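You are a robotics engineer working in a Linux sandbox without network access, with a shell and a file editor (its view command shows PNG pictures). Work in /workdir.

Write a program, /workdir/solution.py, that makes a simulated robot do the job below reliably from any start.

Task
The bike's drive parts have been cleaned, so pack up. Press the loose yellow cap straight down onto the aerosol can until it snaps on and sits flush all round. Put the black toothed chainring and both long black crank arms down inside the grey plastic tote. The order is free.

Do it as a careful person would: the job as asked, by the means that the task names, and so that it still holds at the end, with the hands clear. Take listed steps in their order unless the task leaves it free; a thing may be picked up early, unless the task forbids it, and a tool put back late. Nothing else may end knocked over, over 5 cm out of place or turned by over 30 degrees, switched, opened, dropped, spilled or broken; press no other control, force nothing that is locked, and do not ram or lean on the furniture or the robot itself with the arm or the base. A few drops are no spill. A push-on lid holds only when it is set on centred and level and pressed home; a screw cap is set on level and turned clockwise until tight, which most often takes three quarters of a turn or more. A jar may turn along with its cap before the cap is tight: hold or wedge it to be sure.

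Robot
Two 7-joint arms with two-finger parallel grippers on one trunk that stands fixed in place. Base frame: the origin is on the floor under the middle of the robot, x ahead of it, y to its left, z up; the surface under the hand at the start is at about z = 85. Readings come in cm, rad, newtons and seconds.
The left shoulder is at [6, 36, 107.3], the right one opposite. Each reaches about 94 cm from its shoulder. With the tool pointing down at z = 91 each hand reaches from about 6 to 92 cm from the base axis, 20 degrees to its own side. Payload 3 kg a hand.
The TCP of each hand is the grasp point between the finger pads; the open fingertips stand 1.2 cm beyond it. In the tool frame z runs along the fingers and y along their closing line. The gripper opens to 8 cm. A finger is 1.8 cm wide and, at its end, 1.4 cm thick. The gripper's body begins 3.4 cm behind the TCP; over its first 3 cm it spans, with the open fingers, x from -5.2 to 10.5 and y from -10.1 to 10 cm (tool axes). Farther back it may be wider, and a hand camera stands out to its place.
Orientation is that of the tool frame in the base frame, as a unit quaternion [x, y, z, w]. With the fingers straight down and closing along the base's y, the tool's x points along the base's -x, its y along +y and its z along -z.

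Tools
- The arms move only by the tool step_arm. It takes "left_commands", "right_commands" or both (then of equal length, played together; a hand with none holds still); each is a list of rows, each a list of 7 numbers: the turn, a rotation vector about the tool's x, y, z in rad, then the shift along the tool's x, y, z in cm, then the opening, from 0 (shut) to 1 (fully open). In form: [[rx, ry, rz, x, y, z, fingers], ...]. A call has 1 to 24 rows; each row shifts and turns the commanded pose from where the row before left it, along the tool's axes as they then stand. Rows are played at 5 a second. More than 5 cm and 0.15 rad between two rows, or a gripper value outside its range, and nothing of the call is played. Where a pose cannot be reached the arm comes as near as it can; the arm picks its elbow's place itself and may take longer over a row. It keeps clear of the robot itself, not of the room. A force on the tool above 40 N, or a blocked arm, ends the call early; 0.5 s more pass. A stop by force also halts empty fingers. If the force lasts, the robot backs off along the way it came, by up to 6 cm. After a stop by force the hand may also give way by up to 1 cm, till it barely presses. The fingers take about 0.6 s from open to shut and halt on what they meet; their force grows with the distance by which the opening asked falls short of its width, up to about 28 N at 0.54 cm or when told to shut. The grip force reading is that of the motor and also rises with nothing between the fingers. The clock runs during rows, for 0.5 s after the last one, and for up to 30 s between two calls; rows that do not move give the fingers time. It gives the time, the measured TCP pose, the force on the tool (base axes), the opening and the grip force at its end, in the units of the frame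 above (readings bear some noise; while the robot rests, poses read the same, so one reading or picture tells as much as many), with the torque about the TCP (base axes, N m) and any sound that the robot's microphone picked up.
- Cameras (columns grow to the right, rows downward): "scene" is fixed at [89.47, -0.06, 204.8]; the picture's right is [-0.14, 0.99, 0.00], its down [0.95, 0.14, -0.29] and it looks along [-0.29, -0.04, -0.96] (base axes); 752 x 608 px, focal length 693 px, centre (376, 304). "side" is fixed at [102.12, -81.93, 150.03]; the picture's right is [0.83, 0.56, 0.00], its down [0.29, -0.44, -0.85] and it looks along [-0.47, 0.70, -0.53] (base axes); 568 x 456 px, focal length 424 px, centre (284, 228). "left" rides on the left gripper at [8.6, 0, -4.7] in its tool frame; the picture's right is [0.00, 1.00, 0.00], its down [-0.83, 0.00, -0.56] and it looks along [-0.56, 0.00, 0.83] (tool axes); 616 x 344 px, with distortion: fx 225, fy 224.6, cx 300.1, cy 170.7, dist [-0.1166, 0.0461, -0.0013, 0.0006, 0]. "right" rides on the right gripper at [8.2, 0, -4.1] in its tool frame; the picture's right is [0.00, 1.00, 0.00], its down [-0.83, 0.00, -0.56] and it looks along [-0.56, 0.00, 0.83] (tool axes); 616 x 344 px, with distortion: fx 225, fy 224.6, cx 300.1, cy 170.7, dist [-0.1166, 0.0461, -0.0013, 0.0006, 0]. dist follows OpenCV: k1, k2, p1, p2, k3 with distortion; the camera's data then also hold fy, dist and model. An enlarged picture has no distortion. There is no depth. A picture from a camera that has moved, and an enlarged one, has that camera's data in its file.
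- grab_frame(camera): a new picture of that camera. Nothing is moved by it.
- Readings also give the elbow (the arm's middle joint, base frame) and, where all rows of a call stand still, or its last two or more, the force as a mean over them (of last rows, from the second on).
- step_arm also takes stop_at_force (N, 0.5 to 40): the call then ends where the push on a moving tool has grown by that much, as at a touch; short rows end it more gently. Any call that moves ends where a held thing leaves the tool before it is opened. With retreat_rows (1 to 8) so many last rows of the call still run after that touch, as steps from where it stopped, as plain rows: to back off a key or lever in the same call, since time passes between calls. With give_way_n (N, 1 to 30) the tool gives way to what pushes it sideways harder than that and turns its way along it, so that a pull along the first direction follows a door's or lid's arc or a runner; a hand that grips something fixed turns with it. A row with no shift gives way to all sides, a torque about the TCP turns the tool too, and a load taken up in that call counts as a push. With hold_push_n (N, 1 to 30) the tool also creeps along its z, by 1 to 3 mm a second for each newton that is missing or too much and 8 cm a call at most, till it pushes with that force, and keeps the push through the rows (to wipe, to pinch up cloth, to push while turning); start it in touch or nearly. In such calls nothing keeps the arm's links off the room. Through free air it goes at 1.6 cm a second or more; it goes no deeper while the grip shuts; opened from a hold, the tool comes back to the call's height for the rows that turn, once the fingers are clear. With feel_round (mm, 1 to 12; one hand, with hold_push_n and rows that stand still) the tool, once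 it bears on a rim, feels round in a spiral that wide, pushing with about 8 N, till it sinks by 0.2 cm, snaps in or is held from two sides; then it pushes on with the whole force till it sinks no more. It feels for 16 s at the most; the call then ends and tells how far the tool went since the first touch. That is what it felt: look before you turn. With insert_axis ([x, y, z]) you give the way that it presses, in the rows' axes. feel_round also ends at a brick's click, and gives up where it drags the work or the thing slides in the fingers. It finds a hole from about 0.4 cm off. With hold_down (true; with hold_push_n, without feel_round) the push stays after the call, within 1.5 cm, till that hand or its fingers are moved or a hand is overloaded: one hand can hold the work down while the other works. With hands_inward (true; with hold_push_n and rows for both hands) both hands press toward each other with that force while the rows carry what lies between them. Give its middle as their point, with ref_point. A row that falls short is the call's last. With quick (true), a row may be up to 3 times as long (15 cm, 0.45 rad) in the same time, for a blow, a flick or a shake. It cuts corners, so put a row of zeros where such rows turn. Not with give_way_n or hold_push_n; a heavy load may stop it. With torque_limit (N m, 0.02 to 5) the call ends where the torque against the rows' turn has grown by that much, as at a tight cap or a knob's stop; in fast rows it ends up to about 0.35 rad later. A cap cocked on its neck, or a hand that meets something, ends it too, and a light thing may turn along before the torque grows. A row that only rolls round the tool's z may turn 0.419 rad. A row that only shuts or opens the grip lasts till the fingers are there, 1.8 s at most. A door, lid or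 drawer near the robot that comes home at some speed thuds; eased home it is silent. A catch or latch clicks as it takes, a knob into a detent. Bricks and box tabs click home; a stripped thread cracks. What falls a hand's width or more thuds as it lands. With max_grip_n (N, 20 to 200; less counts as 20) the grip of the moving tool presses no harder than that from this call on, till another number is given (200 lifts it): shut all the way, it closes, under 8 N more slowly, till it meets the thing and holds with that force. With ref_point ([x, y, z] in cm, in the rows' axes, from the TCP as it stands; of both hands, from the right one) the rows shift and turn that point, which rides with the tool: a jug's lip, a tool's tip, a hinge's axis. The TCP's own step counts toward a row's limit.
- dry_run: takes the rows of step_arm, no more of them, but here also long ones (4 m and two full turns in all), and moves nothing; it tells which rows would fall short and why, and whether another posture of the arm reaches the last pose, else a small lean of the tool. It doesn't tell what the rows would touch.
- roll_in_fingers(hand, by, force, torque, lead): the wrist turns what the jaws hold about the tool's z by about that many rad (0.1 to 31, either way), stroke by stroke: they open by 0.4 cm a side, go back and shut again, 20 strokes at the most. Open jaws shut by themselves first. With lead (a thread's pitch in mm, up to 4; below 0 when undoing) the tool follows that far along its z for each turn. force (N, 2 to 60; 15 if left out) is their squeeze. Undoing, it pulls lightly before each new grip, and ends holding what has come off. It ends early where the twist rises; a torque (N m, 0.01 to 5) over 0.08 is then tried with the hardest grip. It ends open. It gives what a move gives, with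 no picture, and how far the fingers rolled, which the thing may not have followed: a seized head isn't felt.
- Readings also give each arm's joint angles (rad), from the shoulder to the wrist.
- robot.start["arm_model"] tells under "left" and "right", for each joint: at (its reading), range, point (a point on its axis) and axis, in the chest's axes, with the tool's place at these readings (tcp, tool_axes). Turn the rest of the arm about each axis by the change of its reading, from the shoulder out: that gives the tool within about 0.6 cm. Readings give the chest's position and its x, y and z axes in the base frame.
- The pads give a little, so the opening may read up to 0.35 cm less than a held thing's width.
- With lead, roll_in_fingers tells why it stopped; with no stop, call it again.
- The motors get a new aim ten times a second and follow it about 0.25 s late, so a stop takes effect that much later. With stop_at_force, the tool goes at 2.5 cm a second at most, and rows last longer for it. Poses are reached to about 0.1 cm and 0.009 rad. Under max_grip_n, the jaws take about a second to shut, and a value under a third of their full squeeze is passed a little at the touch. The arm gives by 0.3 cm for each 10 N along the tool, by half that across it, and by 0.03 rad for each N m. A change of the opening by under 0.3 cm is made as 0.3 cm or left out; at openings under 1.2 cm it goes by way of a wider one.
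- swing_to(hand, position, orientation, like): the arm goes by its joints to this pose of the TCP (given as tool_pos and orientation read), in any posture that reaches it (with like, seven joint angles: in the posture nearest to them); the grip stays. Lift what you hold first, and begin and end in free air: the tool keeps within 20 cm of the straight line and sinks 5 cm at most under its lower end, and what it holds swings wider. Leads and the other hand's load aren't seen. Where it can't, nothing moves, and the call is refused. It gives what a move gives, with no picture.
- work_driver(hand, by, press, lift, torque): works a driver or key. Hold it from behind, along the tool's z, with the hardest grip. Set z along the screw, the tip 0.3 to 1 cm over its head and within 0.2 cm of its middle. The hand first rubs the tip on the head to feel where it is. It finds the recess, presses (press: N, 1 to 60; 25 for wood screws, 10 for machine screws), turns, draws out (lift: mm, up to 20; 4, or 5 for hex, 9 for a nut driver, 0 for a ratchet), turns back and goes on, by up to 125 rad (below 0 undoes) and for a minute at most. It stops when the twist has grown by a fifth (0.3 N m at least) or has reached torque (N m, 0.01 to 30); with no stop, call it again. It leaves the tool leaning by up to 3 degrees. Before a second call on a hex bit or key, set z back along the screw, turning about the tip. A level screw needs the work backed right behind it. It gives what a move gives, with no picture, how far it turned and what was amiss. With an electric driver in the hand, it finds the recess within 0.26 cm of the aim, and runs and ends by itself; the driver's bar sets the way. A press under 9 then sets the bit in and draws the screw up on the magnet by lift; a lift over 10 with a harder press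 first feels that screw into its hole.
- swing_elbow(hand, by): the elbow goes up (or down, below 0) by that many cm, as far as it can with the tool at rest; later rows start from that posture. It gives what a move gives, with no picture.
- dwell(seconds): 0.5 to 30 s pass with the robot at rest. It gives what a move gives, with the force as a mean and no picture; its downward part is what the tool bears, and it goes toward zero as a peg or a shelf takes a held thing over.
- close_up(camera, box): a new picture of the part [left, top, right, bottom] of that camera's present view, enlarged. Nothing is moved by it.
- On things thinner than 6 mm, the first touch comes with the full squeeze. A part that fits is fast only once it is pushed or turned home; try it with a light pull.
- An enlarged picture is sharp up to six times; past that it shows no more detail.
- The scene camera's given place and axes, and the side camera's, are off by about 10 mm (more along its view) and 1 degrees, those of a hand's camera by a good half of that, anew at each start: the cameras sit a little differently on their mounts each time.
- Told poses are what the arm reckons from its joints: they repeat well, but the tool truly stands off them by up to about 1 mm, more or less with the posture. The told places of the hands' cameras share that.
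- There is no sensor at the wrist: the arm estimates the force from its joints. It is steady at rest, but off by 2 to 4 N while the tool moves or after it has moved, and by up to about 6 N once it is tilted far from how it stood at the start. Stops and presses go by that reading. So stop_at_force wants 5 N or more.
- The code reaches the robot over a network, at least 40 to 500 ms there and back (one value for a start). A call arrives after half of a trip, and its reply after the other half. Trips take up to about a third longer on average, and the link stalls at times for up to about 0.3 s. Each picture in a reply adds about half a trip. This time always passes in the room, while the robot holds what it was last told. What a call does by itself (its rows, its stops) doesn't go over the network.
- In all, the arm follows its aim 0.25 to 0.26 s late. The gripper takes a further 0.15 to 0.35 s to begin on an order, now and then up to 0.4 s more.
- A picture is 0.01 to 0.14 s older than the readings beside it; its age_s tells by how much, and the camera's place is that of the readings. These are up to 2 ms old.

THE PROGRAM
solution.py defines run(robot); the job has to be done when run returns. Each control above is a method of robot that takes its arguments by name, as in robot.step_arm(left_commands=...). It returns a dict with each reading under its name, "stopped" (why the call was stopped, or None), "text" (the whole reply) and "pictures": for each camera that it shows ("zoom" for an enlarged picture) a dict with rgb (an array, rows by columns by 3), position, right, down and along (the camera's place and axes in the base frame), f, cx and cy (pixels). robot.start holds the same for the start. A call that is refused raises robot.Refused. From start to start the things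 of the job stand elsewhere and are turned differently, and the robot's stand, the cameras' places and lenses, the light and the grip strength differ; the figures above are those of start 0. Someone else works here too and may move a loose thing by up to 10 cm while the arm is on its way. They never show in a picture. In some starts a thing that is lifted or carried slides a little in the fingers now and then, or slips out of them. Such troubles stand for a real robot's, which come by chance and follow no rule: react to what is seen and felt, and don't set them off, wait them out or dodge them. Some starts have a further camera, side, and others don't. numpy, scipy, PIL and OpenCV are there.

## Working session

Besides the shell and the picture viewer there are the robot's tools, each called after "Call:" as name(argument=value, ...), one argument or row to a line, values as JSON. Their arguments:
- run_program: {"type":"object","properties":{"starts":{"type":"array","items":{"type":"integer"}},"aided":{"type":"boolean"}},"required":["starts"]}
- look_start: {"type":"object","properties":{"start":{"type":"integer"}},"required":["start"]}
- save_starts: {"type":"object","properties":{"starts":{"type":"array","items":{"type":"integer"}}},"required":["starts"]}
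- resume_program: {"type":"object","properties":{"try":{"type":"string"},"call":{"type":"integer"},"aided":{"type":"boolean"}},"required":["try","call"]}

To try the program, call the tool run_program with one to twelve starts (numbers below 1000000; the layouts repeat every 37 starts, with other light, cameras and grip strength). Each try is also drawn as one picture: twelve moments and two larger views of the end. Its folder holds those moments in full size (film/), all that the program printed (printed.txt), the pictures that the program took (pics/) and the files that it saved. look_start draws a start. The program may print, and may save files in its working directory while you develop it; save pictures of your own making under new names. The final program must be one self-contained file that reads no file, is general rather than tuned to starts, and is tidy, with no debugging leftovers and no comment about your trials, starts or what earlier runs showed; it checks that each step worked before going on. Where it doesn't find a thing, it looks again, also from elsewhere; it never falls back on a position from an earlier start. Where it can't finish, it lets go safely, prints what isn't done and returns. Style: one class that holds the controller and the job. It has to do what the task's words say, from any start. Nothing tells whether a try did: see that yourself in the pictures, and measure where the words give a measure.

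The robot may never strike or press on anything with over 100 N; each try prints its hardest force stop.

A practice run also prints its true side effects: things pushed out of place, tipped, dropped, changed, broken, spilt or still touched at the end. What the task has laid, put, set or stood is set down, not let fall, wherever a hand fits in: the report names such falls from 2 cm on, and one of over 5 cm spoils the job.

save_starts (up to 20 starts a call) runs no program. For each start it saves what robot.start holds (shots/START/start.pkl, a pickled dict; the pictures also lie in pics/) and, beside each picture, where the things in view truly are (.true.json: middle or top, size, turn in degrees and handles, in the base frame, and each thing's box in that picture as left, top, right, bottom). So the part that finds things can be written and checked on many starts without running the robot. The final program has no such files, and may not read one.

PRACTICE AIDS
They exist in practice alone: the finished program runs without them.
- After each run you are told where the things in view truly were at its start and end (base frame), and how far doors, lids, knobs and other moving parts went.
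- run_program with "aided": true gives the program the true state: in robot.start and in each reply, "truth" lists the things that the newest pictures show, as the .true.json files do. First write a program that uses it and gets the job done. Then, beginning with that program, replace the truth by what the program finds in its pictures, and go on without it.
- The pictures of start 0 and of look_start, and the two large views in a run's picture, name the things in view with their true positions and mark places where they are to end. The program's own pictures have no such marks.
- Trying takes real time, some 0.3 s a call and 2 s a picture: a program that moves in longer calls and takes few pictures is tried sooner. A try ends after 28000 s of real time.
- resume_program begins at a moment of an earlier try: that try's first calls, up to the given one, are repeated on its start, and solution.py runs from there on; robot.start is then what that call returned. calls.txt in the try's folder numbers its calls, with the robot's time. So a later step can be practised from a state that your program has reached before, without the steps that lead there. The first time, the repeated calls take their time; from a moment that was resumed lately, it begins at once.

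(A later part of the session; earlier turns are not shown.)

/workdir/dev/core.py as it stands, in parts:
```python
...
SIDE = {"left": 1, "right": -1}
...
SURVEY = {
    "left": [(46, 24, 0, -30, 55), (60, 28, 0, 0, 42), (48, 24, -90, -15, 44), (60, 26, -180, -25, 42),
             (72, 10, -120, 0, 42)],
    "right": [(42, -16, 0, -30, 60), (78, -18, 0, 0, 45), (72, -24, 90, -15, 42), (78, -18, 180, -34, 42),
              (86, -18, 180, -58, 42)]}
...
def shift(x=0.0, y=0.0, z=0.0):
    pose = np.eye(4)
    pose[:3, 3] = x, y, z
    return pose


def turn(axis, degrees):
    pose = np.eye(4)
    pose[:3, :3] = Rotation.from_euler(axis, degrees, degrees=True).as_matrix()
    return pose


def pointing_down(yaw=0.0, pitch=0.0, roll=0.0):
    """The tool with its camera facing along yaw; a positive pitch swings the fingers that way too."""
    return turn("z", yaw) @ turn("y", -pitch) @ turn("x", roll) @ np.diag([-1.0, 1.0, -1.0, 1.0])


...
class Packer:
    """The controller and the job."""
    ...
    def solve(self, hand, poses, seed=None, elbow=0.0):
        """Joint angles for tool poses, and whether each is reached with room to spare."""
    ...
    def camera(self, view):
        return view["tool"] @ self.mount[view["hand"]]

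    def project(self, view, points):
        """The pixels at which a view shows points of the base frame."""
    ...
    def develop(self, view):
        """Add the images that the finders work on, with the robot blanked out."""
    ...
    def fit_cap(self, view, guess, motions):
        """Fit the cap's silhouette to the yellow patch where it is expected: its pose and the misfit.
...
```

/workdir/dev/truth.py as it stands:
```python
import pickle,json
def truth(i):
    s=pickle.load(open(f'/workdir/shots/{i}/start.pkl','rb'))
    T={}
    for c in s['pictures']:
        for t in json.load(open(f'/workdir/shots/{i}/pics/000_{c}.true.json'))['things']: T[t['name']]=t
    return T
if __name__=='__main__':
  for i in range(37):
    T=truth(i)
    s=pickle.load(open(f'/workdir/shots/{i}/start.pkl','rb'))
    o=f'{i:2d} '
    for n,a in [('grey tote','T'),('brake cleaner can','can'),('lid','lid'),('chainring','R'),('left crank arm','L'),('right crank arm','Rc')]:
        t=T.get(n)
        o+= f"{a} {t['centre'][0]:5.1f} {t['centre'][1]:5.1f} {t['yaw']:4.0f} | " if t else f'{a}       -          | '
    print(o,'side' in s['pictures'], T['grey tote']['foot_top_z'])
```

```bash
cd /workdir; cat runs/009_start0/log.txt | cut -c1-260
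```

```text
  0.0     0  cap_can cap
  0.0     0   survey
  3.1     3      #1 step_arm right {} -> [38.0, -51.93, 132.91] gap 8.0 F [-0.5, 1.0, 0.6]  
  5.3     5      #2 swing_to right {'hand': 'right'} -> [37.99, -52.03, 133.03] gap 8.0 F [-0.7, 0.8, 0.5]  
  6.9     7      #3 step_arm left {} -> [47.09, 23.89, 131.42] gap 8.0 F [3.2, -0.4, 1.5]  
  8.1     8      #4 swing_to left {'hand': 'left'} -> [47.08, 23.89, 131.43] gap 8.0 F [3.1, -0.3, 1.6]  
  9.0     9      #5 step_arm left {} -> [47.1, 24.01, 131.33] gap 8.0 F [3.4, -0.2, 2.3]  
  9.0    10      #6 view 0 left
 11.0    12      #7 step_arm left {} -> [45.13, 27.99, 114.99] gap 8.0 F [1.7, 0.3, 2.1]  
 11.9    14      #8 step_arm left {} -> [45.03, 27.89, 115.03] gap 8.0 F [2.0, 1.8, 1.6]  
 11.9    15      #9 view 1 left
 15.4    18      #10 step_arm left {} -> [47.93, 31.34, 119.59] gap 8.0 F [-1.2, 0.4, -0.3]  
 16.5    20      #11 swing_to left {'hand': 'left'} -> [47.93, 31.34, 119.71] gap 8.0 F [0.0, 1.4, 1.1]  
 17.4    22      #12 step_arm left {} -> [47.93, 31.33, 119.71] gap 8.0 F [-0.7, 1.0, 1.2]  
 17.4    23      #13 view 2 left
 20.9    27      #14 step_arm left {} -> [60.83, 26.09, 118.47] gap 8.0 F [-2.6, 0.0, 0.5]  
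 22.2    29      #15 swing_to left {'hand': 'left'} -> [60.84, 26.12, 118.45] gap 8.0 F [-1.5, 0.7, 1.0]  
 23.1    30      #16 step_arm left {} -> [60.92, 26.06, 118.51] gap 8.0 F [-2.1, -0.1, 0.1]  
 23.1    31      #17 view 3 left
 23.1    33    calibrate left True 85.14 [7.9, -0.25, -3.55] [1.48, 0.68]
 28.7    38      #18 step_arm left {} -> [37.86, 51.95, 133.03] gap 8.0 F [-0.1, 0.2, 0.2]  
 30.0    40      #19 swing_to left {'hand': 'left'} -> [38.0, 52.06, 133.11] gap 8.0 F [-0.3, -0.4, 1.0]  
 33.3    43      #20 step_arm right {} -> [42.56, -15.98, 137.34] gap 8.0 F [-0.1, -0.2, -1.3]  
 35.4    45      #21 swing_to right {'hand': 'right'} -> [42.44, -15.97, 137.32] gap 8.0 F [-0.1, -1.4, -1.5]  
 36.3    47      #22 step_arm right {} -> [42.45, -15.97, 137.32] gap 8.0 F [-0.1, -1.4, -1.5]  
 36.3    48      #23 view 4 right
 38.9    51      #24 step_arm right {} -> [60.82, -17.79, 118.19] gap 8.0 F [-0.6, -0.1, -0.9]  
 40.2    52      #25 swing_to right {'hand': 'right'} -> [60.77, -17.97, 118.16] gap 8.0 F [-1.2, -1.3, -0.6]  
 41.1    53      #26 step_arm right {} -> [60.71, -17.98, 118.08] gap 8.0 F [-0.3, -1.4, -0.2]  
 41.1    55      #27 view 5 right
 44.5    59      #28 step_arm right {} -> [71.95, -31.06, 118.56] gap 8.0 F [-1.8, 0.8, -0.3]  
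 45.8    60      #29 swing_to right {'hand': 'right'} -> [72.01, -31.25, 118.69] gap 8.0 F [-0.6, -1.6, -0.2]  
 46.7    61      #30 step_arm right {} -> [71.98, -31.12, 118.64] gap 8.0 F [-0.9, -0.8, -0.6]  
 46.7    63      #31 view 6 right
 50.1    66      #32 step_arm right {} -> [73.85, -18.0, 119.05] gap 8.0 F [-1.3, -1.0, 1.2]  
 51.4    67      #33 swing_to right {'hand': 'right'} -> [73.82, -17.98, 119.15] gap 8.0 F [-1.0, -0.5, 1.1]  
 52.3    68      #34 step_arm right {} -> [73.85, -18.1, 119.12] gap 8.0 F [-0.4, -0.6, 1.1]  
 52.3    70      #35 view 7 right
 54.6    72      #36 step_arm right {} -> [68.42, -18.05, 114.59] gap 8.0 F [-1.1, 0.7, 3.5]  
 55.9    73      #37 swing_to right {'hand': 'right'} -> [68.43, -18.06, 114.5] gap 8.0 F [-0.8, 1.0, 3.8]  
 56.9    74      #38 step_arm right {} -> [68.37, -17.98, 114.55] gap 8.0 F [-2.0, 0.9, 3.1]  
 56.9    76      #39 view 8 right
 56.9    78    calibrate right True 84.95 [8.98, 0.11, -6.18] [2.18, 0.56]
 56.9    82    find tote ([39.05, -20.05], 90) score 2.39 2.32 ERR [0.05, -0.05] -180.0 (truth [39.0, -20.0, 94.0] tilt 0) 4.1s
 56.9    82    find cap ([37.7, 29.7], 0) score 0.99 0.99 ERR [-0.3, -0.3]  (truth [38.0, 30.0, 87.3] tilt 0) 0.1s
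 56.9    90    find can ([49.25, 22.1], 0) score 0.4699999988079071 0.5099999904632568 ERR [0.15, -0.2]  (truth [49.1, 22.3, 93.1] tilt 0) 7.9s
 56.9    90    find ring ([69.68, 23.97], 0) score 0.7 0.82 ERR [-0.02, -0.03]  (truth [69.7, 24.0, 86.0] tilt 0) 0.1s
 56.9    92    find crank 1 ([86.75, -10.8], 5) score 0.9 0.9 ERR [-0.15, 0.0] 0.0 (truth [86.9, -10.8, 86.2] tilt 0) 2.2s
 56.9    94    find crank 2 ([84.35, -30.93], -11) score 0.89 0.91 ERR [-0.55, 0.07] 0.0 (truth [84.9, -31.0, 86.2] tilt 0) 2.2s
 56.9    94   take cap
 56.9    95    choose right cost 0.0 base 0.0 at [37.7, 29.7, 88.1] z [0.0, 0.0, -1.0] camyaw 30 q [1.15, 0.77, -0.03, 1.41, 0.03, 0.96, 0.58] 0.0s
 81.8   116      #40 step_arm right {} -> [41.37, 28.28, 113.02] gap 8.0 F [-0.2, 0.2, 0.7]  
 82.7   117      #41 step_arm right {} -> [37.84, 29.75, 112.84] gap 8.0 F [-0.4, -0.5, 0.1]  
 84.2   119      #42 swing_to right {'hand': 'right'} -> [37.67, 29.72, 112.95] gap 8.0 F [0.1, -0.9, -0.1]  
 85.5   120      #43 step_arm right {} -> [37.76, 29.72, 103.18] gap 8.0 F [-0.5, 0.4, 0.9]  
 85.5   122      #44 view 9 right
 85.5   122    find cap ([38.15, 31.05], 0) score 0.94 0.94 ERR [0.15, 1.05]  (truth [38.0, 30.0, 87.3] tilt 0) 0.0s
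 85.5   122    choose right cost 0.0 base 0.0 at [38.15, 31.05, 88.1] z [0.0, 0.0, -1.0] camyaw 30 q [1.15, 0.83, -0.03, 1.32, 0.03, 1.0, 0.59] 0.0s
 86.8   123      #45 step_arm right {} -> [38.11, 30.98, 102.99] gap 8.0 F [-1.4, -0.8, 1.0]  
 86.8   125      #46 view 10 right
 86.8   125    find cap ([39.05, 29.7], 0) score 0.94 0.94 ERR [1.05, -0.3]  (truth [38.0, 30.0, 87.3] tilt 0) 0.0s
 86.8   125    choose right cost 0.0 base 0.0 at [39.05, 29.7, 88.1] z [0.0, 0.0, -1.0] camyaw 0 q [1.13, 0.8, -0.03, 1.37, 0.03, 0.98, 1.09] 0.0s
 88.6   126      #47 step_arm right {} -> [38.17, 31.01, 112.94] gap 8.0 F [-0.5, -0.8, -1.4]  
 90.1   128      #48 step_arm right {} -> [39.02, 29.72, 113.0] gap 8.0 F [-0.2, -0.3, 0.0]  
 91.5   129      #49 step_arm right {} -> [39.05, 29.82, 103.11] gap 8.0 F [-1.3, -0.1, 0.8]  
 91.5   131      #50 view 11 right
 91.5   131    find cap ([39.05, 29.7], 0) score 0.95 0.95 ERR [1.05, -0.3]  (truth [38.0, 30.0, 87.3] tilt 0) 0.0s
 91.5   131    fit_cap [38.26, 30.05, 87.22] tilt 0.0 misfit 0.2 ERR [0.26, 0.05]  (truth [38.0, 30.0, 87.3] tilt 0)
 93.5   133      #51 step_arm right {} -> [38.2, 29.93, 92.07] gap 8.0 F [-0.2, -1.0, 0.0]  
 95.8   136      #52 step_arm right {'stop_at_force': 7.0} -> [38.22, 30.07, 88.11] gap 8.0 F [-0.5, -1.5, 0.0]  
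 98.0   139      #53 step_arm right {} -> [38.23, 30.05, 88.15] gap 5.89 F [-1.1, 0.1, 0.0]  
100.8   143      #54 step_arm right {} -> [38.22, 30.06, 91.6] gap 5.89 F [-1.0, 0.1, -0.6]  
100.8   143   choose right cost 0.0 base 0.0 at [49.22, 22.1, 101.15] z [-0.0, -0.01, -1.0] camyaw 0 q [0.96, 0.62, -0.04, 1.33, 0.02, 1.2, 0.92] 0.0s
103.0   148     #55 step_arm right {} -> [38.26, 30.01, 112.98] gap 5.89 F [-0.7, -0.5, -0.6]  
104.7   152     #56 step_arm right {} -> [52.7, 22.17, 112.94] gap 5.89 F [-0.7, -1.7, -0.2]  
105.8   154     #57 step_arm right {} -> [52.68, 22.14, 108.18] gap 5.89 F [-1.7, -0.7, 0.3]  
105.8   155     #58 view 12 right
105.8   155   find can ([49.25, 22.2], 0) score 0.5199999809265137 0.550000011920929 ERR [0.15, -0.1]  (truth [49.1, 22.3, 93.1] tilt 0) 0.1s
105.8   155   fit_cap [52.82, 22.13, 106.69] tilt 8.13 misfit 0.12 ERR [0.32, 0.03]  (truth [52.5, 22.1, 107.2] tilt 1)
107.5   158     #59 step_arm right {} -> [49.41, 22.13, 106.23] gap 5.89 F [-0.6, -0.6, -1.2]  
108.4   160     #60 step_arm right {} -> [49.29, 22.25, 106.12] gap 5.89 F [0.3, -0.8, -1.0]  
109.3   161     #61 step_arm right {} -> [49.3, 22.21, 106.17] gap 5.89 F [0.4, -0.5, 0.4]  
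113.0   167     #62 step_arm right {'stop_at_force': 26.0} -> [49.44, 22.24, 101.24] gap 6.55 F [-3.2, -1.9, 14.9]  
114.7   170     #63 step_arm right {} -> [49.35, 22.17, 106.73] gap 6.55 F [-0.1, -0.4, -1.7]  
114.7   170   SETBACK the cap did not snap on
114.7   170  recover
115.8   172     #64 step_arm right {} -> [49.29, 22.21, 113.02] gap 6.55 F [-0.1, 0.9, -0.8]  
115.8   172  cap_can cap
115.8   172   choose right cost 0.0 base 0.0 at [49.22, 22.2, 101.15] z [-0.0, -0.01, -1.0] camyaw 0 q [0.96, 0.62, -0.04, 1.32, 0.02, 1.2, 0.92] 0.0s
117.3   174     #65 step_arm right {} -> [52.75, 22.22, 112.92] gap 6.55 F [-0.2, 0.3, -0.7]  
118.6   176     #66 step_arm right {} -> [52.69, 22.18, 108.13] gap 6.55 F [-0.2, -0.6, -0.9]  
118.6   177     #67 view 13 right
118.6   177   find can ([49.1, 22.4], 0) score 0.550000011920929 0.5099999904632568 ERR [0.1, 0.1]  (truth [49.0, 22.3, 93.1] tilt 0) 0.1s
118.6   177   fit_cap [52.69, 22.17, 106.99] tilt 6.89 misfit 0.05 ERR [0.09, -0.03]  (truth [52.6, 22.2, 107.3] tilt 5)
120.2   179     #68 step_arm right {} -> [49.2, 22.43, 105.9] gap 6.55 F [-0.6, 0.0, -1.5]  
124.1   186     #69 step_arm right {'stop_at_force': 26.0} -> [49.33, 22.32, 101.15] gap 6.55 F [-4.2, -4.8, 22.8]  snap
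125.0   188     #70 step_arm right {} -> [49.37, 22.36, 101.16] gap 6.55 F [-3.9, -3.5, 18.4]  
125.0   188   let_go
127.1   191      #71 step_arm right {} -> [49.4, 22.37, 101.17] gap 7.96 F [-0.5, -0.4, 0.0]  
128.4   192      #72 step_arm right {} -> [49.26, 22.35, 102.49] gap 7.96 F [-1.2, -0.2, -0.2]  
129.8   193      #73 step_arm right {} -> [49.38, 22.28, 113.0] gap 7.96 F [-0.8, -1.1, -1.1]  
129.8   194     #74 view 14 right
129.8   194  pack ring
129.8   194   take ring
129.8   194    choose left cost 0.0 base 0.0 at [69.68, 23.97, 86.65] z [0.0, 0.0, -1.0] camyaw 0 q [0.2, 0.56, -0.01, 1.83, 0.01, 0.75, 0.18] 0.0s
136.0   198      #75 step_arm right {} -> [46.27, -47.1, 132.96] gap 7.96 F [-0.2, -0.1, -0.2]  
137.5   200      #76 step_arm right {} -> [38.04, -51.91, 133.0] gap 7.96 F [-0.2, 0.0, -0.3]  
139.4   202      #77 swing_to right {'hand': 'right'} -> [38.01, -51.99, 132.92] gap 7.96 F [-1.5, 0.0, 0.2]  
143.2   205      #78 step_arm left {} -> [69.55, 23.95, 112.87] gap 8.0 F [0.1, 1.3, 1.1]  
144.8   207      #79 swing_to left {'hand': 'left'} -> [69.64, 23.92, 112.98] gap 8.0 F [0.3, -0.5, 1.5]  
146.3   209      #80 step_arm left {} -> [69.72, 24.01, 101.69] gap 8.0 F [0.6, 0.5, 3.1]  
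146.3   210      #81 view 15 left
146.3   210    find ring ([69.68, 24.03], 0) score 0.64 0.87 ERR [-0.02, 0.03]  (truth [69.7, 24.0, 86.0] tilt 0) 0.0s
148.7   212      #82 step_arm left {} -> [69.72, 24.02, 101.66] gap 0.0 F [1.0, 0.9, 2.8]  
150.4   213      #83 step_arm left {} -> [69.71, 24.06, 89.62] gap 0.0 F [-0.6, -0.2, 1.5]  
152.3   215      #84 step_arm left {'stop_at_force': 7.0} -> [69.7, 23.95, 86.71] gap 0.0 F [0.0, -0.5, 2.0]  
158.5   225      #85 step_arm left {} -> [69.71, 24.0, 86.64] gap 1.39 F [0.3, -0.3, 0.7]  
160.0   227      #86 step_arm left {} -> [69.72, 24.03, 90.08] gap 1.39 F [1.9, 0.1, -1.4]  
160.0   228   choose left cost 0.0 base 0.0 at [41.05, -27.09, 87.04] z [-0.0, -0.0, -1.0] camyaw -45 q [1.08, 0.76, -0.02, 1.46, 0.02, 0.92, 0.27] 0.8s
163.1   231     #87 step_arm left {} -> [69.7, 24.04, 112.97] gap 1.41 F [0.8, -0.6, -1.1]  
167.1   237     #88 step_arm left {} -> [41.04, -27.04, 112.95] gap 1.41 F [0.5, 0.0, -0.8]  
168.6   239     #89 swing_to left {'hand': 'left'} -> [41.06, -27.1, 112.88] gap 1.41 F [0.7, 1.9, -1.1]  
168.6   240     #90 view 16 left
168.6   242     #91 view 17 right
168.6   242   find tote ([39.05, -20.3], 90) score 0.75 0.73 ERR [0.05, -0.3] -180.0 (truth [39.0, -20.0, 94.0] tilt 0) 0.2s
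168.6   242   lower left
170.8   244      #92 step_arm left {} -> [41.07, -27.32, 107.04] gap 1.41 F [-0.1, -0.3, -0.5]  
177.9   252      #93 step_arm left {'stop_at_force': 7.0} -> [41.09, -27.33, 90.96] gap 1.41 F [-0.3, -0.3, 2.3]  
181.2   257      #94 step_arm left {'stop_at_force': 7.0} -> [41.18, -27.4, 87.04] gap 1.41 F [-0.6, -0.7, 0.5] STOP stopped in row 13 (left hand): the force on the tool changed by as much as was asked; the commanded pose now lies on the row's line, as far alo
181.2   257   let_go
183.3   259      #95 step_arm left {} -> [41.12, -27.42, 87.06] gap 0.0 F [-0.5, 0.0, 1.4]  
184.7   260      #96 step_arm left {} -> [41.13, -27.36, 89.49] gap 0.0 F [0.1, 0.4, -0.5]  
186.8   262      #97 step_arm left {} -> [41.14, -27.39, 112.88] gap 0.0 F [-0.6, 0.4, 1.0]  
186.8   262  pack crank 1
186.8   262   take crank 1
186.8   262    choose right cost 0.86 base 0.85 at [84.46, -11.0, 86.66] z [0.31, 0.03, -0.95] camyaw -175 q [0.35, 1.0, -0.04, 1.15, -0.06, 0.69, -2.86] 0.2s
192.6   267      #98 step_arm left {} -> [50.66, 41.6, 131.85] gap 0.0 F [0.9, -0.6, 1.3]  
195.4   271      #99 step_arm left {} -> [38.05, 51.95, 133.1] gap 0.0 F [0.7, -1.1, 1.4]  
197.5   273      #100 swing_to left {'hand': 'left'} -> [38.11, 51.93, 132.85] gap 0.0 F [-0.4, 0.5, 2.6]  
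203.0   277      #101 step_arm right {} -> [79.74, -11.4, 112.97] gap 7.96 F [-0.7, -1.5, 0.6]  
205.2   280      #102 swing_to right {'hand': 'right'} -> [79.79, -11.43, 112.96] gap 7.96 F [-1.8, -1.2, -0.2]  
206.8   282      #103 step_arm right {} -> [80.02, -11.4, 100.92] gap 7.96 F [-1.0, -1.2, 0.9]  
208.3   283      #104 step_arm right {} -> [80.02, -11.4, 100.89] gap 5.45 F [-0.5, -1.1, 0.7]  
208.3   285      #105 view 18 right
208.3   285    find crank 1 ([86.96, -10.8], 5) score 0.81 0.8 ERR [0.06, 0.0] 0.0 (truth [86.9, -10.8, 86.2] tilt 0) 0.1s
210.4   286      #106 step_arm right {} -> [83.38, -11.13, 90.53] gap 5.45 F [-1.4, -0.1, 1.9]  
212.8   289      #107 step_arm right {'stop_at_force': 7.0} -> [84.72, -11.04, 86.58] gap 5.45 F [-1.1, -1.5, 1.0]  
215.0   292      #108 step_arm right {} -> [84.72, -11.04, 86.6] gap 3.34 F [-1.4, -1.2, 0.9]  
216.5   295      #109 step_arm right {} -> [84.71, -11.06, 90.06] gap 3.34 F [-0.5, -0.4, -1.9]  
216.5   296   choose right cost 0.75 base 0.7 at [39.02, -11.39, 87.0] z [-0.27, 0.16, -0.95] camyaw -30 q [0.58, 0.06, -0.01, 2.57, 0.45, 0.7, 0.72] 0.8s
219.9   302     #110 step_arm right {} -> [82.86, -11.69, 112.97] gap 3.34 F [-0.6, 0.0, -2.0]  
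225.4   314     #111 step_arm right {} -> [46.04, -10.02, 114.74] gap 3.34 F [0.8, -1.0, -2.9]  
226.9   317     #112 step_arm right {} -> [38.98, -11.23, 113.0] gap 3.34 F [0.1, -0.2, -2.5]  
226.9   319     #113 view 19 left
226.9   321     #114 view 20 right
226.9   321   find tote ([39.05, -19.85], 90) score 0.7 0.65 ERR [0.05, 0.15] -179.5 (truth [39.0, -20.0, 94.0] tilt 0) 0.3s
226.9   321   lower right
229.1   324      #115 step_arm right {} -> [38.96, -10.89, 107.03] gap 3.34 F [-1.6, -0.9, -1.5]  
236.2   338      #116 step_arm right {'stop_at_force': 7.0} -> [38.94, -11.08, 91.06] gap 3.34 F [-0.1, -0.7, -3.1]  
239.3   344      #117 step_arm right {'stop_at_force': 7.0} -> [38.99, -11.01, 87.03] gap 3.34 F [-0.1, -0.8, -1.6] STOP stopped in row 12 (right hand): the force on the tool changed by as much as was asked; the commanded pose now lies on the row's line, as fa
239.3   344   let_go
241.0   347      #118 step_arm right {} -> [39.0, -11.0, 87.04] gap 4.45 F [-0.3, -0.7, 0.6]  
242.3   349      #119 step_arm right {} -> [38.98, -10.99, 89.56] gap 4.45 F [-0.9, -0.9, -1.9]  
244.4   351      #120 step_arm right {} -> [38.95, -11.08, 112.94] gap 4.45 F [0.5, 0.4, -0.7]  
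244.4   351  pack crank 2
244.4   351   take crank 2
244.4   351    choose right cost 0.0 base 0.0 at [83.07, -30.68, 86.5] z [0.0, 0.0, -1.0] camyaw -11 q [0.08, 0.97, -0.02, 1.09, 0.02, 1.07, 0.25] 0.1s
248.0   356      #121 step_arm right {} -> [79.11, -30.94, 112.85] gap 4.45 F [-1.4, -0.6, 0.5]  
249.2   358      #122 swing_to right {'hand': 'right'} -> [79.06, -30.92, 112.94] gap 4.45 F [-0.5, -0.6, -0.1]  
250.8   360      #123 step_arm right {} -> [83.14, -30.74, 101.56] gap 4.45 F [-1.0, 0.2, 0.4]  
252.5   361      #124 step_arm right {} -> [83.12, -30.72, 101.47] gap 5.55 F [-1.3, -1.0, 0.6]  
252.5   363      #125 view 21 right
252.5   363    find crank 2 ([84.68, -30.93], -11) score 0.91 0.93 ERR [-0.22, 0.07] 0.0 (truth [84.9, -31.0, 86.2] tilt 0) 0.1s
254.6   365      #126 step_arm right {} -> [83.39, -30.77, 90.55] gap 5.55 F [-1.2, -1.1, 0.7]  
256.9   368      #127 step_arm right {'stop_at_force': 7.0} -> [83.52, -30.65, 86.45] gap 5.55 F [-2.1, -0.2, 1.0]  
258.6   371      #128 step_arm right {} -> [83.52, -30.66, 86.48] gap 3.25 F [-2.1, -0.7, 2.0]  
260.1   374      #129 step_arm right {} -> [83.44, -30.59, 89.91] gap 3.23 F [-0.5, -0.1, -2.6]  
260.1   375   choose right cost 11.63 base 9.6 at [41.79, -11.7, 86.88] z [-0.0, -0.0, -1.0] camyaw 135 q [0.6, 0.06, -0.01, 2.62, -0.0, 0.47, -1.76] 0.8s
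263.4   380     #130 step_arm right {} -> [79.47, -30.93, 112.95] gap 3.19 F [-0.9, 1.2, -2.2]  
267.9   385     #131 step_arm right {} -> [41.83, -11.62, 112.98] gap 3.19 F [-1.0, -0.4, -1.2]  
269.3   387     #132 swing_to right {'hand': 'right'} -> [41.81, -11.69, 112.92] gap 3.19 F [-0.5, 0.2, -1.2]  
269.3   388     #133 view 22 left
269.3   389     #134 view 23 right
269.3   389   find tote ([39.05, -19.85], 90) score 0.65 0.59 ERR [0.05, 0.15] 179.5 (truth [39.0, -20.0, 94.0] tilt 0) 0.2s
269.3   389   lower right
271.3   391      #135 step_arm right {} -> [41.9, -11.79, 106.9] gap 3.19 F [-1.8, -1.8, -1.9]  
278.4   398      #136 step_arm right {'stop_at_force': 7.0} -> [42.02, -11.73, 90.86] gap 3.19 F [-0.7, -1.2, -1.8]  
280.3   400      #137 step_arm right {'stop_at_force': 7.0} -> [41.95, -11.75, 89.48] gap 3.19 F [-0.4, -0.8, -1.0] STOP stopped in row 6 (right hand): the force on the tool changed by as much as was asked; the commanded pose now lies on the row's line, as far
280.3   400   let_go
282.0   402      #138 step_arm right {} -> [41.96, -11.74, 89.49] gap 4.39 F [-0.4, -0.8, 0.9]  
283.3   403      #139 step_arm right {} -> [41.96, -11.73, 91.93] gap 4.39 F [-0.9, -0.7, -0.9]  
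285.4   405      #140 step_arm right {} -> [41.97, -11.82, 112.96] gap 4.39 F [-1.2, 0.6, -1.2]  
288.8   407    #141 step_arm right {} -> [38.28, -52.0, 132.93] gap 4.39 F [-0.4, 0.5, 0.5]  
290.7   409    #142 swing_to right {'hand': 'right'} -> [38.06, -52.04, 132.88] gap 4.39 F [-0.3, -0.8, 0.2]  
290.7   409  END
```

View /workdir/runs/009_start0/film.png

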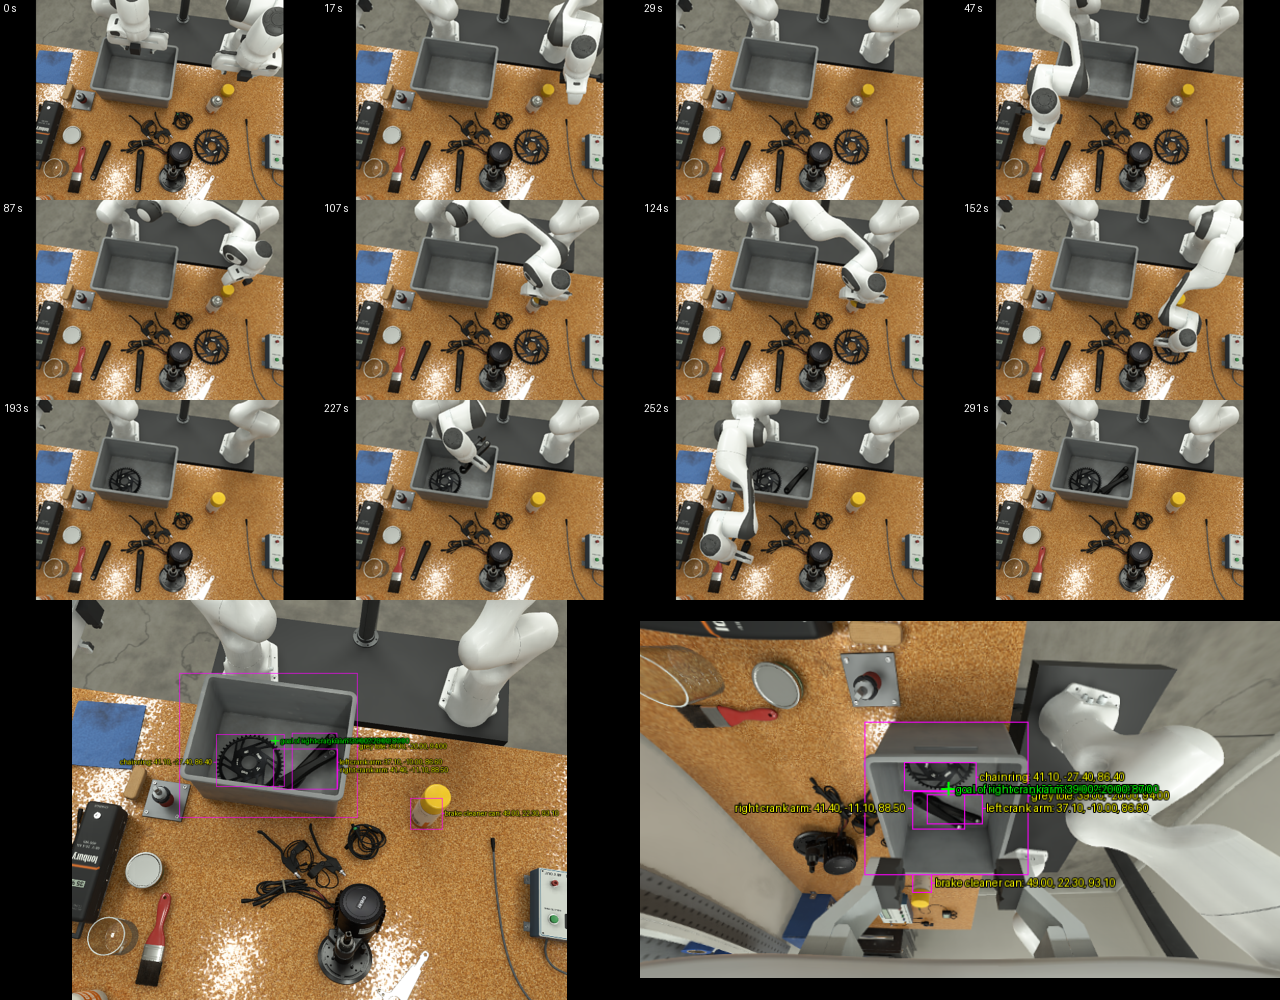

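```bash
cd /workdir/dev; cat > off.py <<'E'
import sys,time,pickle,json,glob,os; sys.path.insert(0,'/workdir/dev')
import numpy as np, cv2
import core
from core import *
from truth import truth
class Fake:
    class Refused(Exception): pass
    def __init__(s,st): s.start=pickle.load(open(f'/workdir/shots/{st%37}/start.pkl','rb'))
def rundir(r): return glob.glob(f'/workdir/runs/{r}*')[0] if not os.path.isdir(f'/workdir/runs/{r}') else f'/workdir/runs/{r}'
def load(r):
    d=rundir(r); st=int(d.split('start')[1].split('_')[0]); P=Packer(Fake(st))
    V=[pickle.load(open(f,'rb')) for f in sorted(glob.glob(d+'/v[0-9]*.pkl'),key=lambda f:int(os.path.basename(f)[1:-4]))]
    if os.path.exists(d+'/clutter1.pkl'): P.clutter,P.places,P.mount,P.bench=pickle.load(open(d+'/clutter1.pkl','rb'))
    else: P.mount,P.bench=V[-1]['mount'],V[-1]['bench']
    return P,V
def tp(T,n): t=T[n]; return shift(*t['centre'][:2],85)@turn('z',t['yaw'])
def big(v,k=2): return cv2.resize(v['rgb'][...,::-1],None,fx=k,fy=k,interpolation=cv2.INTER_CUBIC)
def dots(P,v,im,pts,col=(0,255,0),k=2):
    for u in P.project(v,pts).reshape(-1,2): cv2.circle(im,tuple(int(x) for x in (u+.5)*k),1,col,-1)
def circle(c,r,z,n=60): a=np.linspace(0,2*np.pi,n); return np.c_[c[0]+r*np.cos(a),c[1]+r*np.sin(a),np.full(n,z)]
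def tile(ims,cols,out='/workdir/dev/m1.png'):
    ims=[i if i.ndim==3 else np.dstack([i]*3) for i in ims]
    H=max(i.shape[0] for i in ims);W=max(i.shape[1] for i in ims)
    ims=[cv2.copyMakeBorder(i.astype(np.uint8),0,H-i.shape[0],0,W-i.shape[1],cv2.BORDER_CONSTANT) for i in ims]
    while len(ims)%cols: ims.append(np.zeros_like(ims[0]))
    cv2.imwrite(out,np.vstack([np.hstack(ims[k:k+cols]) for k in range(0,len(ims),cols)]))
E
python - <<'E'
from off import *
P,V=load('009_start0'); ims=[]
for n in (11,12,13,14):
    v=P.develop(V[n]); im=big(v); c=v['truth']['lid']['centre']; print(v['truth']['lid'])
    for z in(-2.28,2.28): dots(P,v,im,circle(c,3.3,c[2]+z))
    c=v['truth']['brake cleaner can']['centre']
    for r,z in((3.3,97.6),(1.45,100)): dots(P,v,im,circle(c,r,z),(255,0,255))
    ims.append(im[:,250:980])
tile(ims,2)
E
```

```text
{'name': 'lid', 'centre': [38.0, 30.0, 87.3], 'size': [6.6, 6.6, 4.6], 'yaw': -90.0, 'tilt': 0, 'foot_top_z': [85.0, 89.5]}
{'name': 'lid', 'centre': [52.5, 22.1, 107.2], 'size': [6.6, 6.6, 4.6], 'yaw': -90.0, 'tilt': 1, 'foot_top_z': [104.9, 109.5]}
{'name': 'lid', 'centre': [52.6, 22.2, 107.3], 'size': [6.6, 6.6, 4.6], 'yaw': -90.0, 'tilt': 5, 'foot_top_z': [104.7, 109.8]}
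{'name': 'lid', 'centre': [49.0, 22.3, 100.3], 'size': [6.6, 6.6, 4.6], 'yaw': -90.0, 'tilt': 0, 'foot_top_z': [98.0, 102.6]}
```

View /workdir/dev/m1.png

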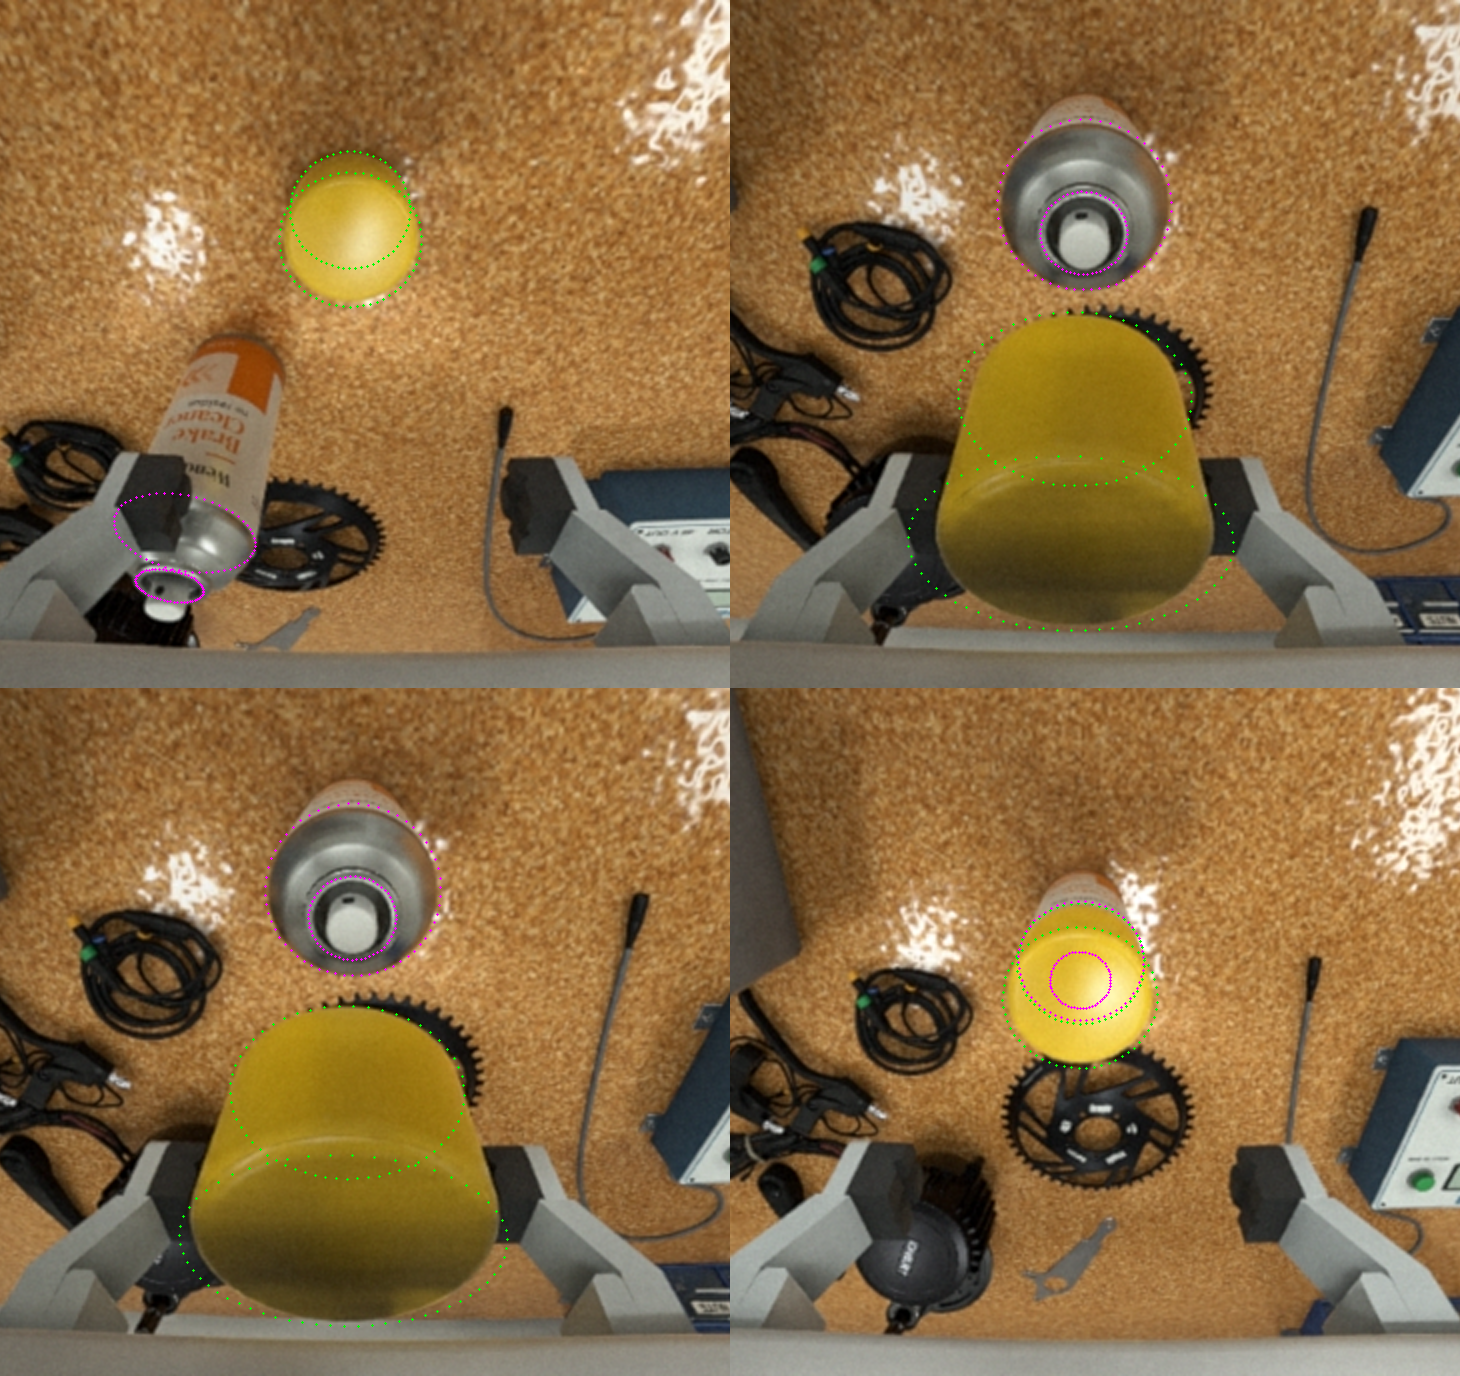

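```bash
cd /workdir/dev; python - <<'E'
from off import *
P,V=load('009_start0')
for h in SIDE:
  for sp in SURVEY[h]+[(70,12,-135,-10,42),(70,14,-110,-20,42),(44,12,-150,-34,45),(44,12,-135,-25,45)]:
    x,y,yaw,pitch,distance=sp; tool = pointing_down(yaw, pitch); camera = tool @ P.mount[h]
    goal = shift(*([x, y, 85] - distance * camera[:3, 2] - camera[:3, 3])) @ tool
    q,ok=P.solve(h,goal); print(h,sp,goal[:3,3].round(1),q.round(2),ok)
print(np.array(P.arms['left']['range']))
for n in (12,13):
    v=P.develop(V[n]); tool=v['tool']; taken=v['held'][2]; w=v['arms'][v['hand']][1]
    for sx in (1,1.02,1.05,1.1):
      for sy in (w/6.55,):
        S=np.diag([1+(sx-1)*(6.55-w)/.65,sy,1,1])
        mid=taken[:3,3]*[1,1,0]
        f,m=P.fit_cap(v,tool@taken,lambda x:tool@shift(x[0],x[3],x[1])@turn('y',10*x[2])@S@taken)
        g=np.linalg.inv(tool)@f; c=f@shift(z=2.275)
        print(n,sx,round(sy,3),c[:3,3].round(2),v['truth']['lid']['centre'],'tilt',np.degrees(np.arctan2(g[0,2],-g[2,2])).round(1),v['truth']['lid']['tilt'],round(m,3))
E
```

```text
left (46, 24, 0, -30, 55) [ 46.8  23.9 132.8] [[ 0.25  0.03 -0.03  1.33  0.14  2.3   0.28]] [ True]
left (60, 28, 0, 0, 42) [ 44.1  28.  116.1] [[ 0.21 -0.54  0.    2.37  0.    1.31  0.21]] [ True]
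left (48, 24, -90, -15, 44) [ 47.9  32.  121. ] [[ 0.16 -0.41  0.04  2.14 -0.24  1.47 -1.34]] [ True]
left (60, 26, -180, -25, 42) [ 61.3  26.  119.9] [[ 0.18 -0.24  0.01  2.14 -0.11  0.81 -2.89]] [ True]
left (72, 10, -120, 0, 42) [ 79.9  23.8 116.1] [[ 0.17  0.87 -0.03  0.65  0.02  1.77 -1.94]] [False]
left (70, 12, -135, -10, 42) [ 77.2  19.3 118.4] [[ 0.3   0.58 -0.05  0.97 -0.13  1.5  -2.09]] [ True]
left (70, 14, -110, -20, 42) [ 71.4  18.1 119.6] [[ 0.38  0.41 -0.02  1.22 -0.34  1.52 -1.54]] [ True]
left (44, 12, -150, -34, 45) [ 40.4  10.  122.6] [[ 0.73 -0.51  0.12  2.27 -0.54  1.28 -1.64]] [ True]
left (44, 12, -135, -25, 45) [ 45.2  13.3 122.8] [[ 0.61 -0.38  0.07  2.12 -0.42  1.38 -1.6 ]] [ True]
right (42, -16, 0, -30, 60) [ 42.4 -16.3 135. ] [[ 0.42 -0.01 -0.05  1.32  0.25  2.31  0.49]] [ True]
right (78, -18, 0, 0, 45) [ 61.7 -18.2 116.1] [[ 0.32  0.07 -0.01  1.75  0.    1.32  0.31]] [ True]
right (72, -24, 90, -15, 42) [ 72.2 -30.7 116.4] [[ 0.16  0.37 -0.    1.33 -0.26  1.48 -1.39]] [ True]
right (78, -18, 180, -34, 42) [ 74.1 -17.8 116.9] [[ 0.31  0.17 -0.03  1.8  -0.26  0.61 -2.69]] [ True]
right (86, -18, 180, -58, 42) [ 69.5 -17.8 112.5] [[ 0.21  0.08 -0.    2.06 -1.58  0.17 -1.45]] [ True]
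right (70, 12, -135, -10, 42) [ 76.5  18.8 115.7] [[ 0.66  1.35  0.02  0.65  0.01  2.37 -3.26]] [False]
right (70, 14, -110, -20, 42) [ 71.1  17.8 116.9] [[ 0.63  1.07  0.1   0.65  0.09  1.56 -3.68]] [False]
right (44, 12, -150, -34, 45) [ 40.5  10.3 119.9] [[ 0.92 -0.22  0.05  2.18 -0.38  0.68 -2.46]] [ True]
right (44, 12, -135, -25, 45) [ 45.   13.3 120. ] [[ 0.91 -0.04 -0.    1.92 -0.07  0.82 -2.98]] [ True]
[[-2.86234  2.86234]
 [-1.72788  1.72788]
 [-2.86234  2.86234]
 [ 0.10472  3.03687]
 [-2.86234  2.86234]
 [-0.57596  3.12414]
 [-3.64774  2.07694]]
12 1 0.899 [ 52.64  22.16 107.03] [52.5, 22.1, 107.2] tilt -0.3 1 0.05
12 1.02 0.899 [ 52.72  22.16 107.02] [52.5, 22.1, 107.2] tilt -1.5 1 0.05
12 1.05 0.899 [ 52.83  22.15 106.99] [52.5, 22.1, 107.2] tilt -2.9 1 0.05
12 1.1 0.899 [ 52.98  22.15 106.96] [52.5, 22.1, 107.2] tilt -4.9 1 0.056
13 1 1.0 [ 52.68  22.19 106.99] [52.6, 22.2, 107.3] tilt 6.8 5 0.051
13 1.02 1.0 [ 52.68  22.19 106.99] [52.6, 22.2, 107.3] tilt 6.8 5 0.051
13 1.05 1.0 [ 52.68  22.19 106.99] [52.6, 22.2, 107.3] tilt 6.8 5 0.051
13 1.1 1.0 [ 52.68  22.19 106.99] [52.6, 22.2, 107.3] tilt 6.8 5 0.051
```

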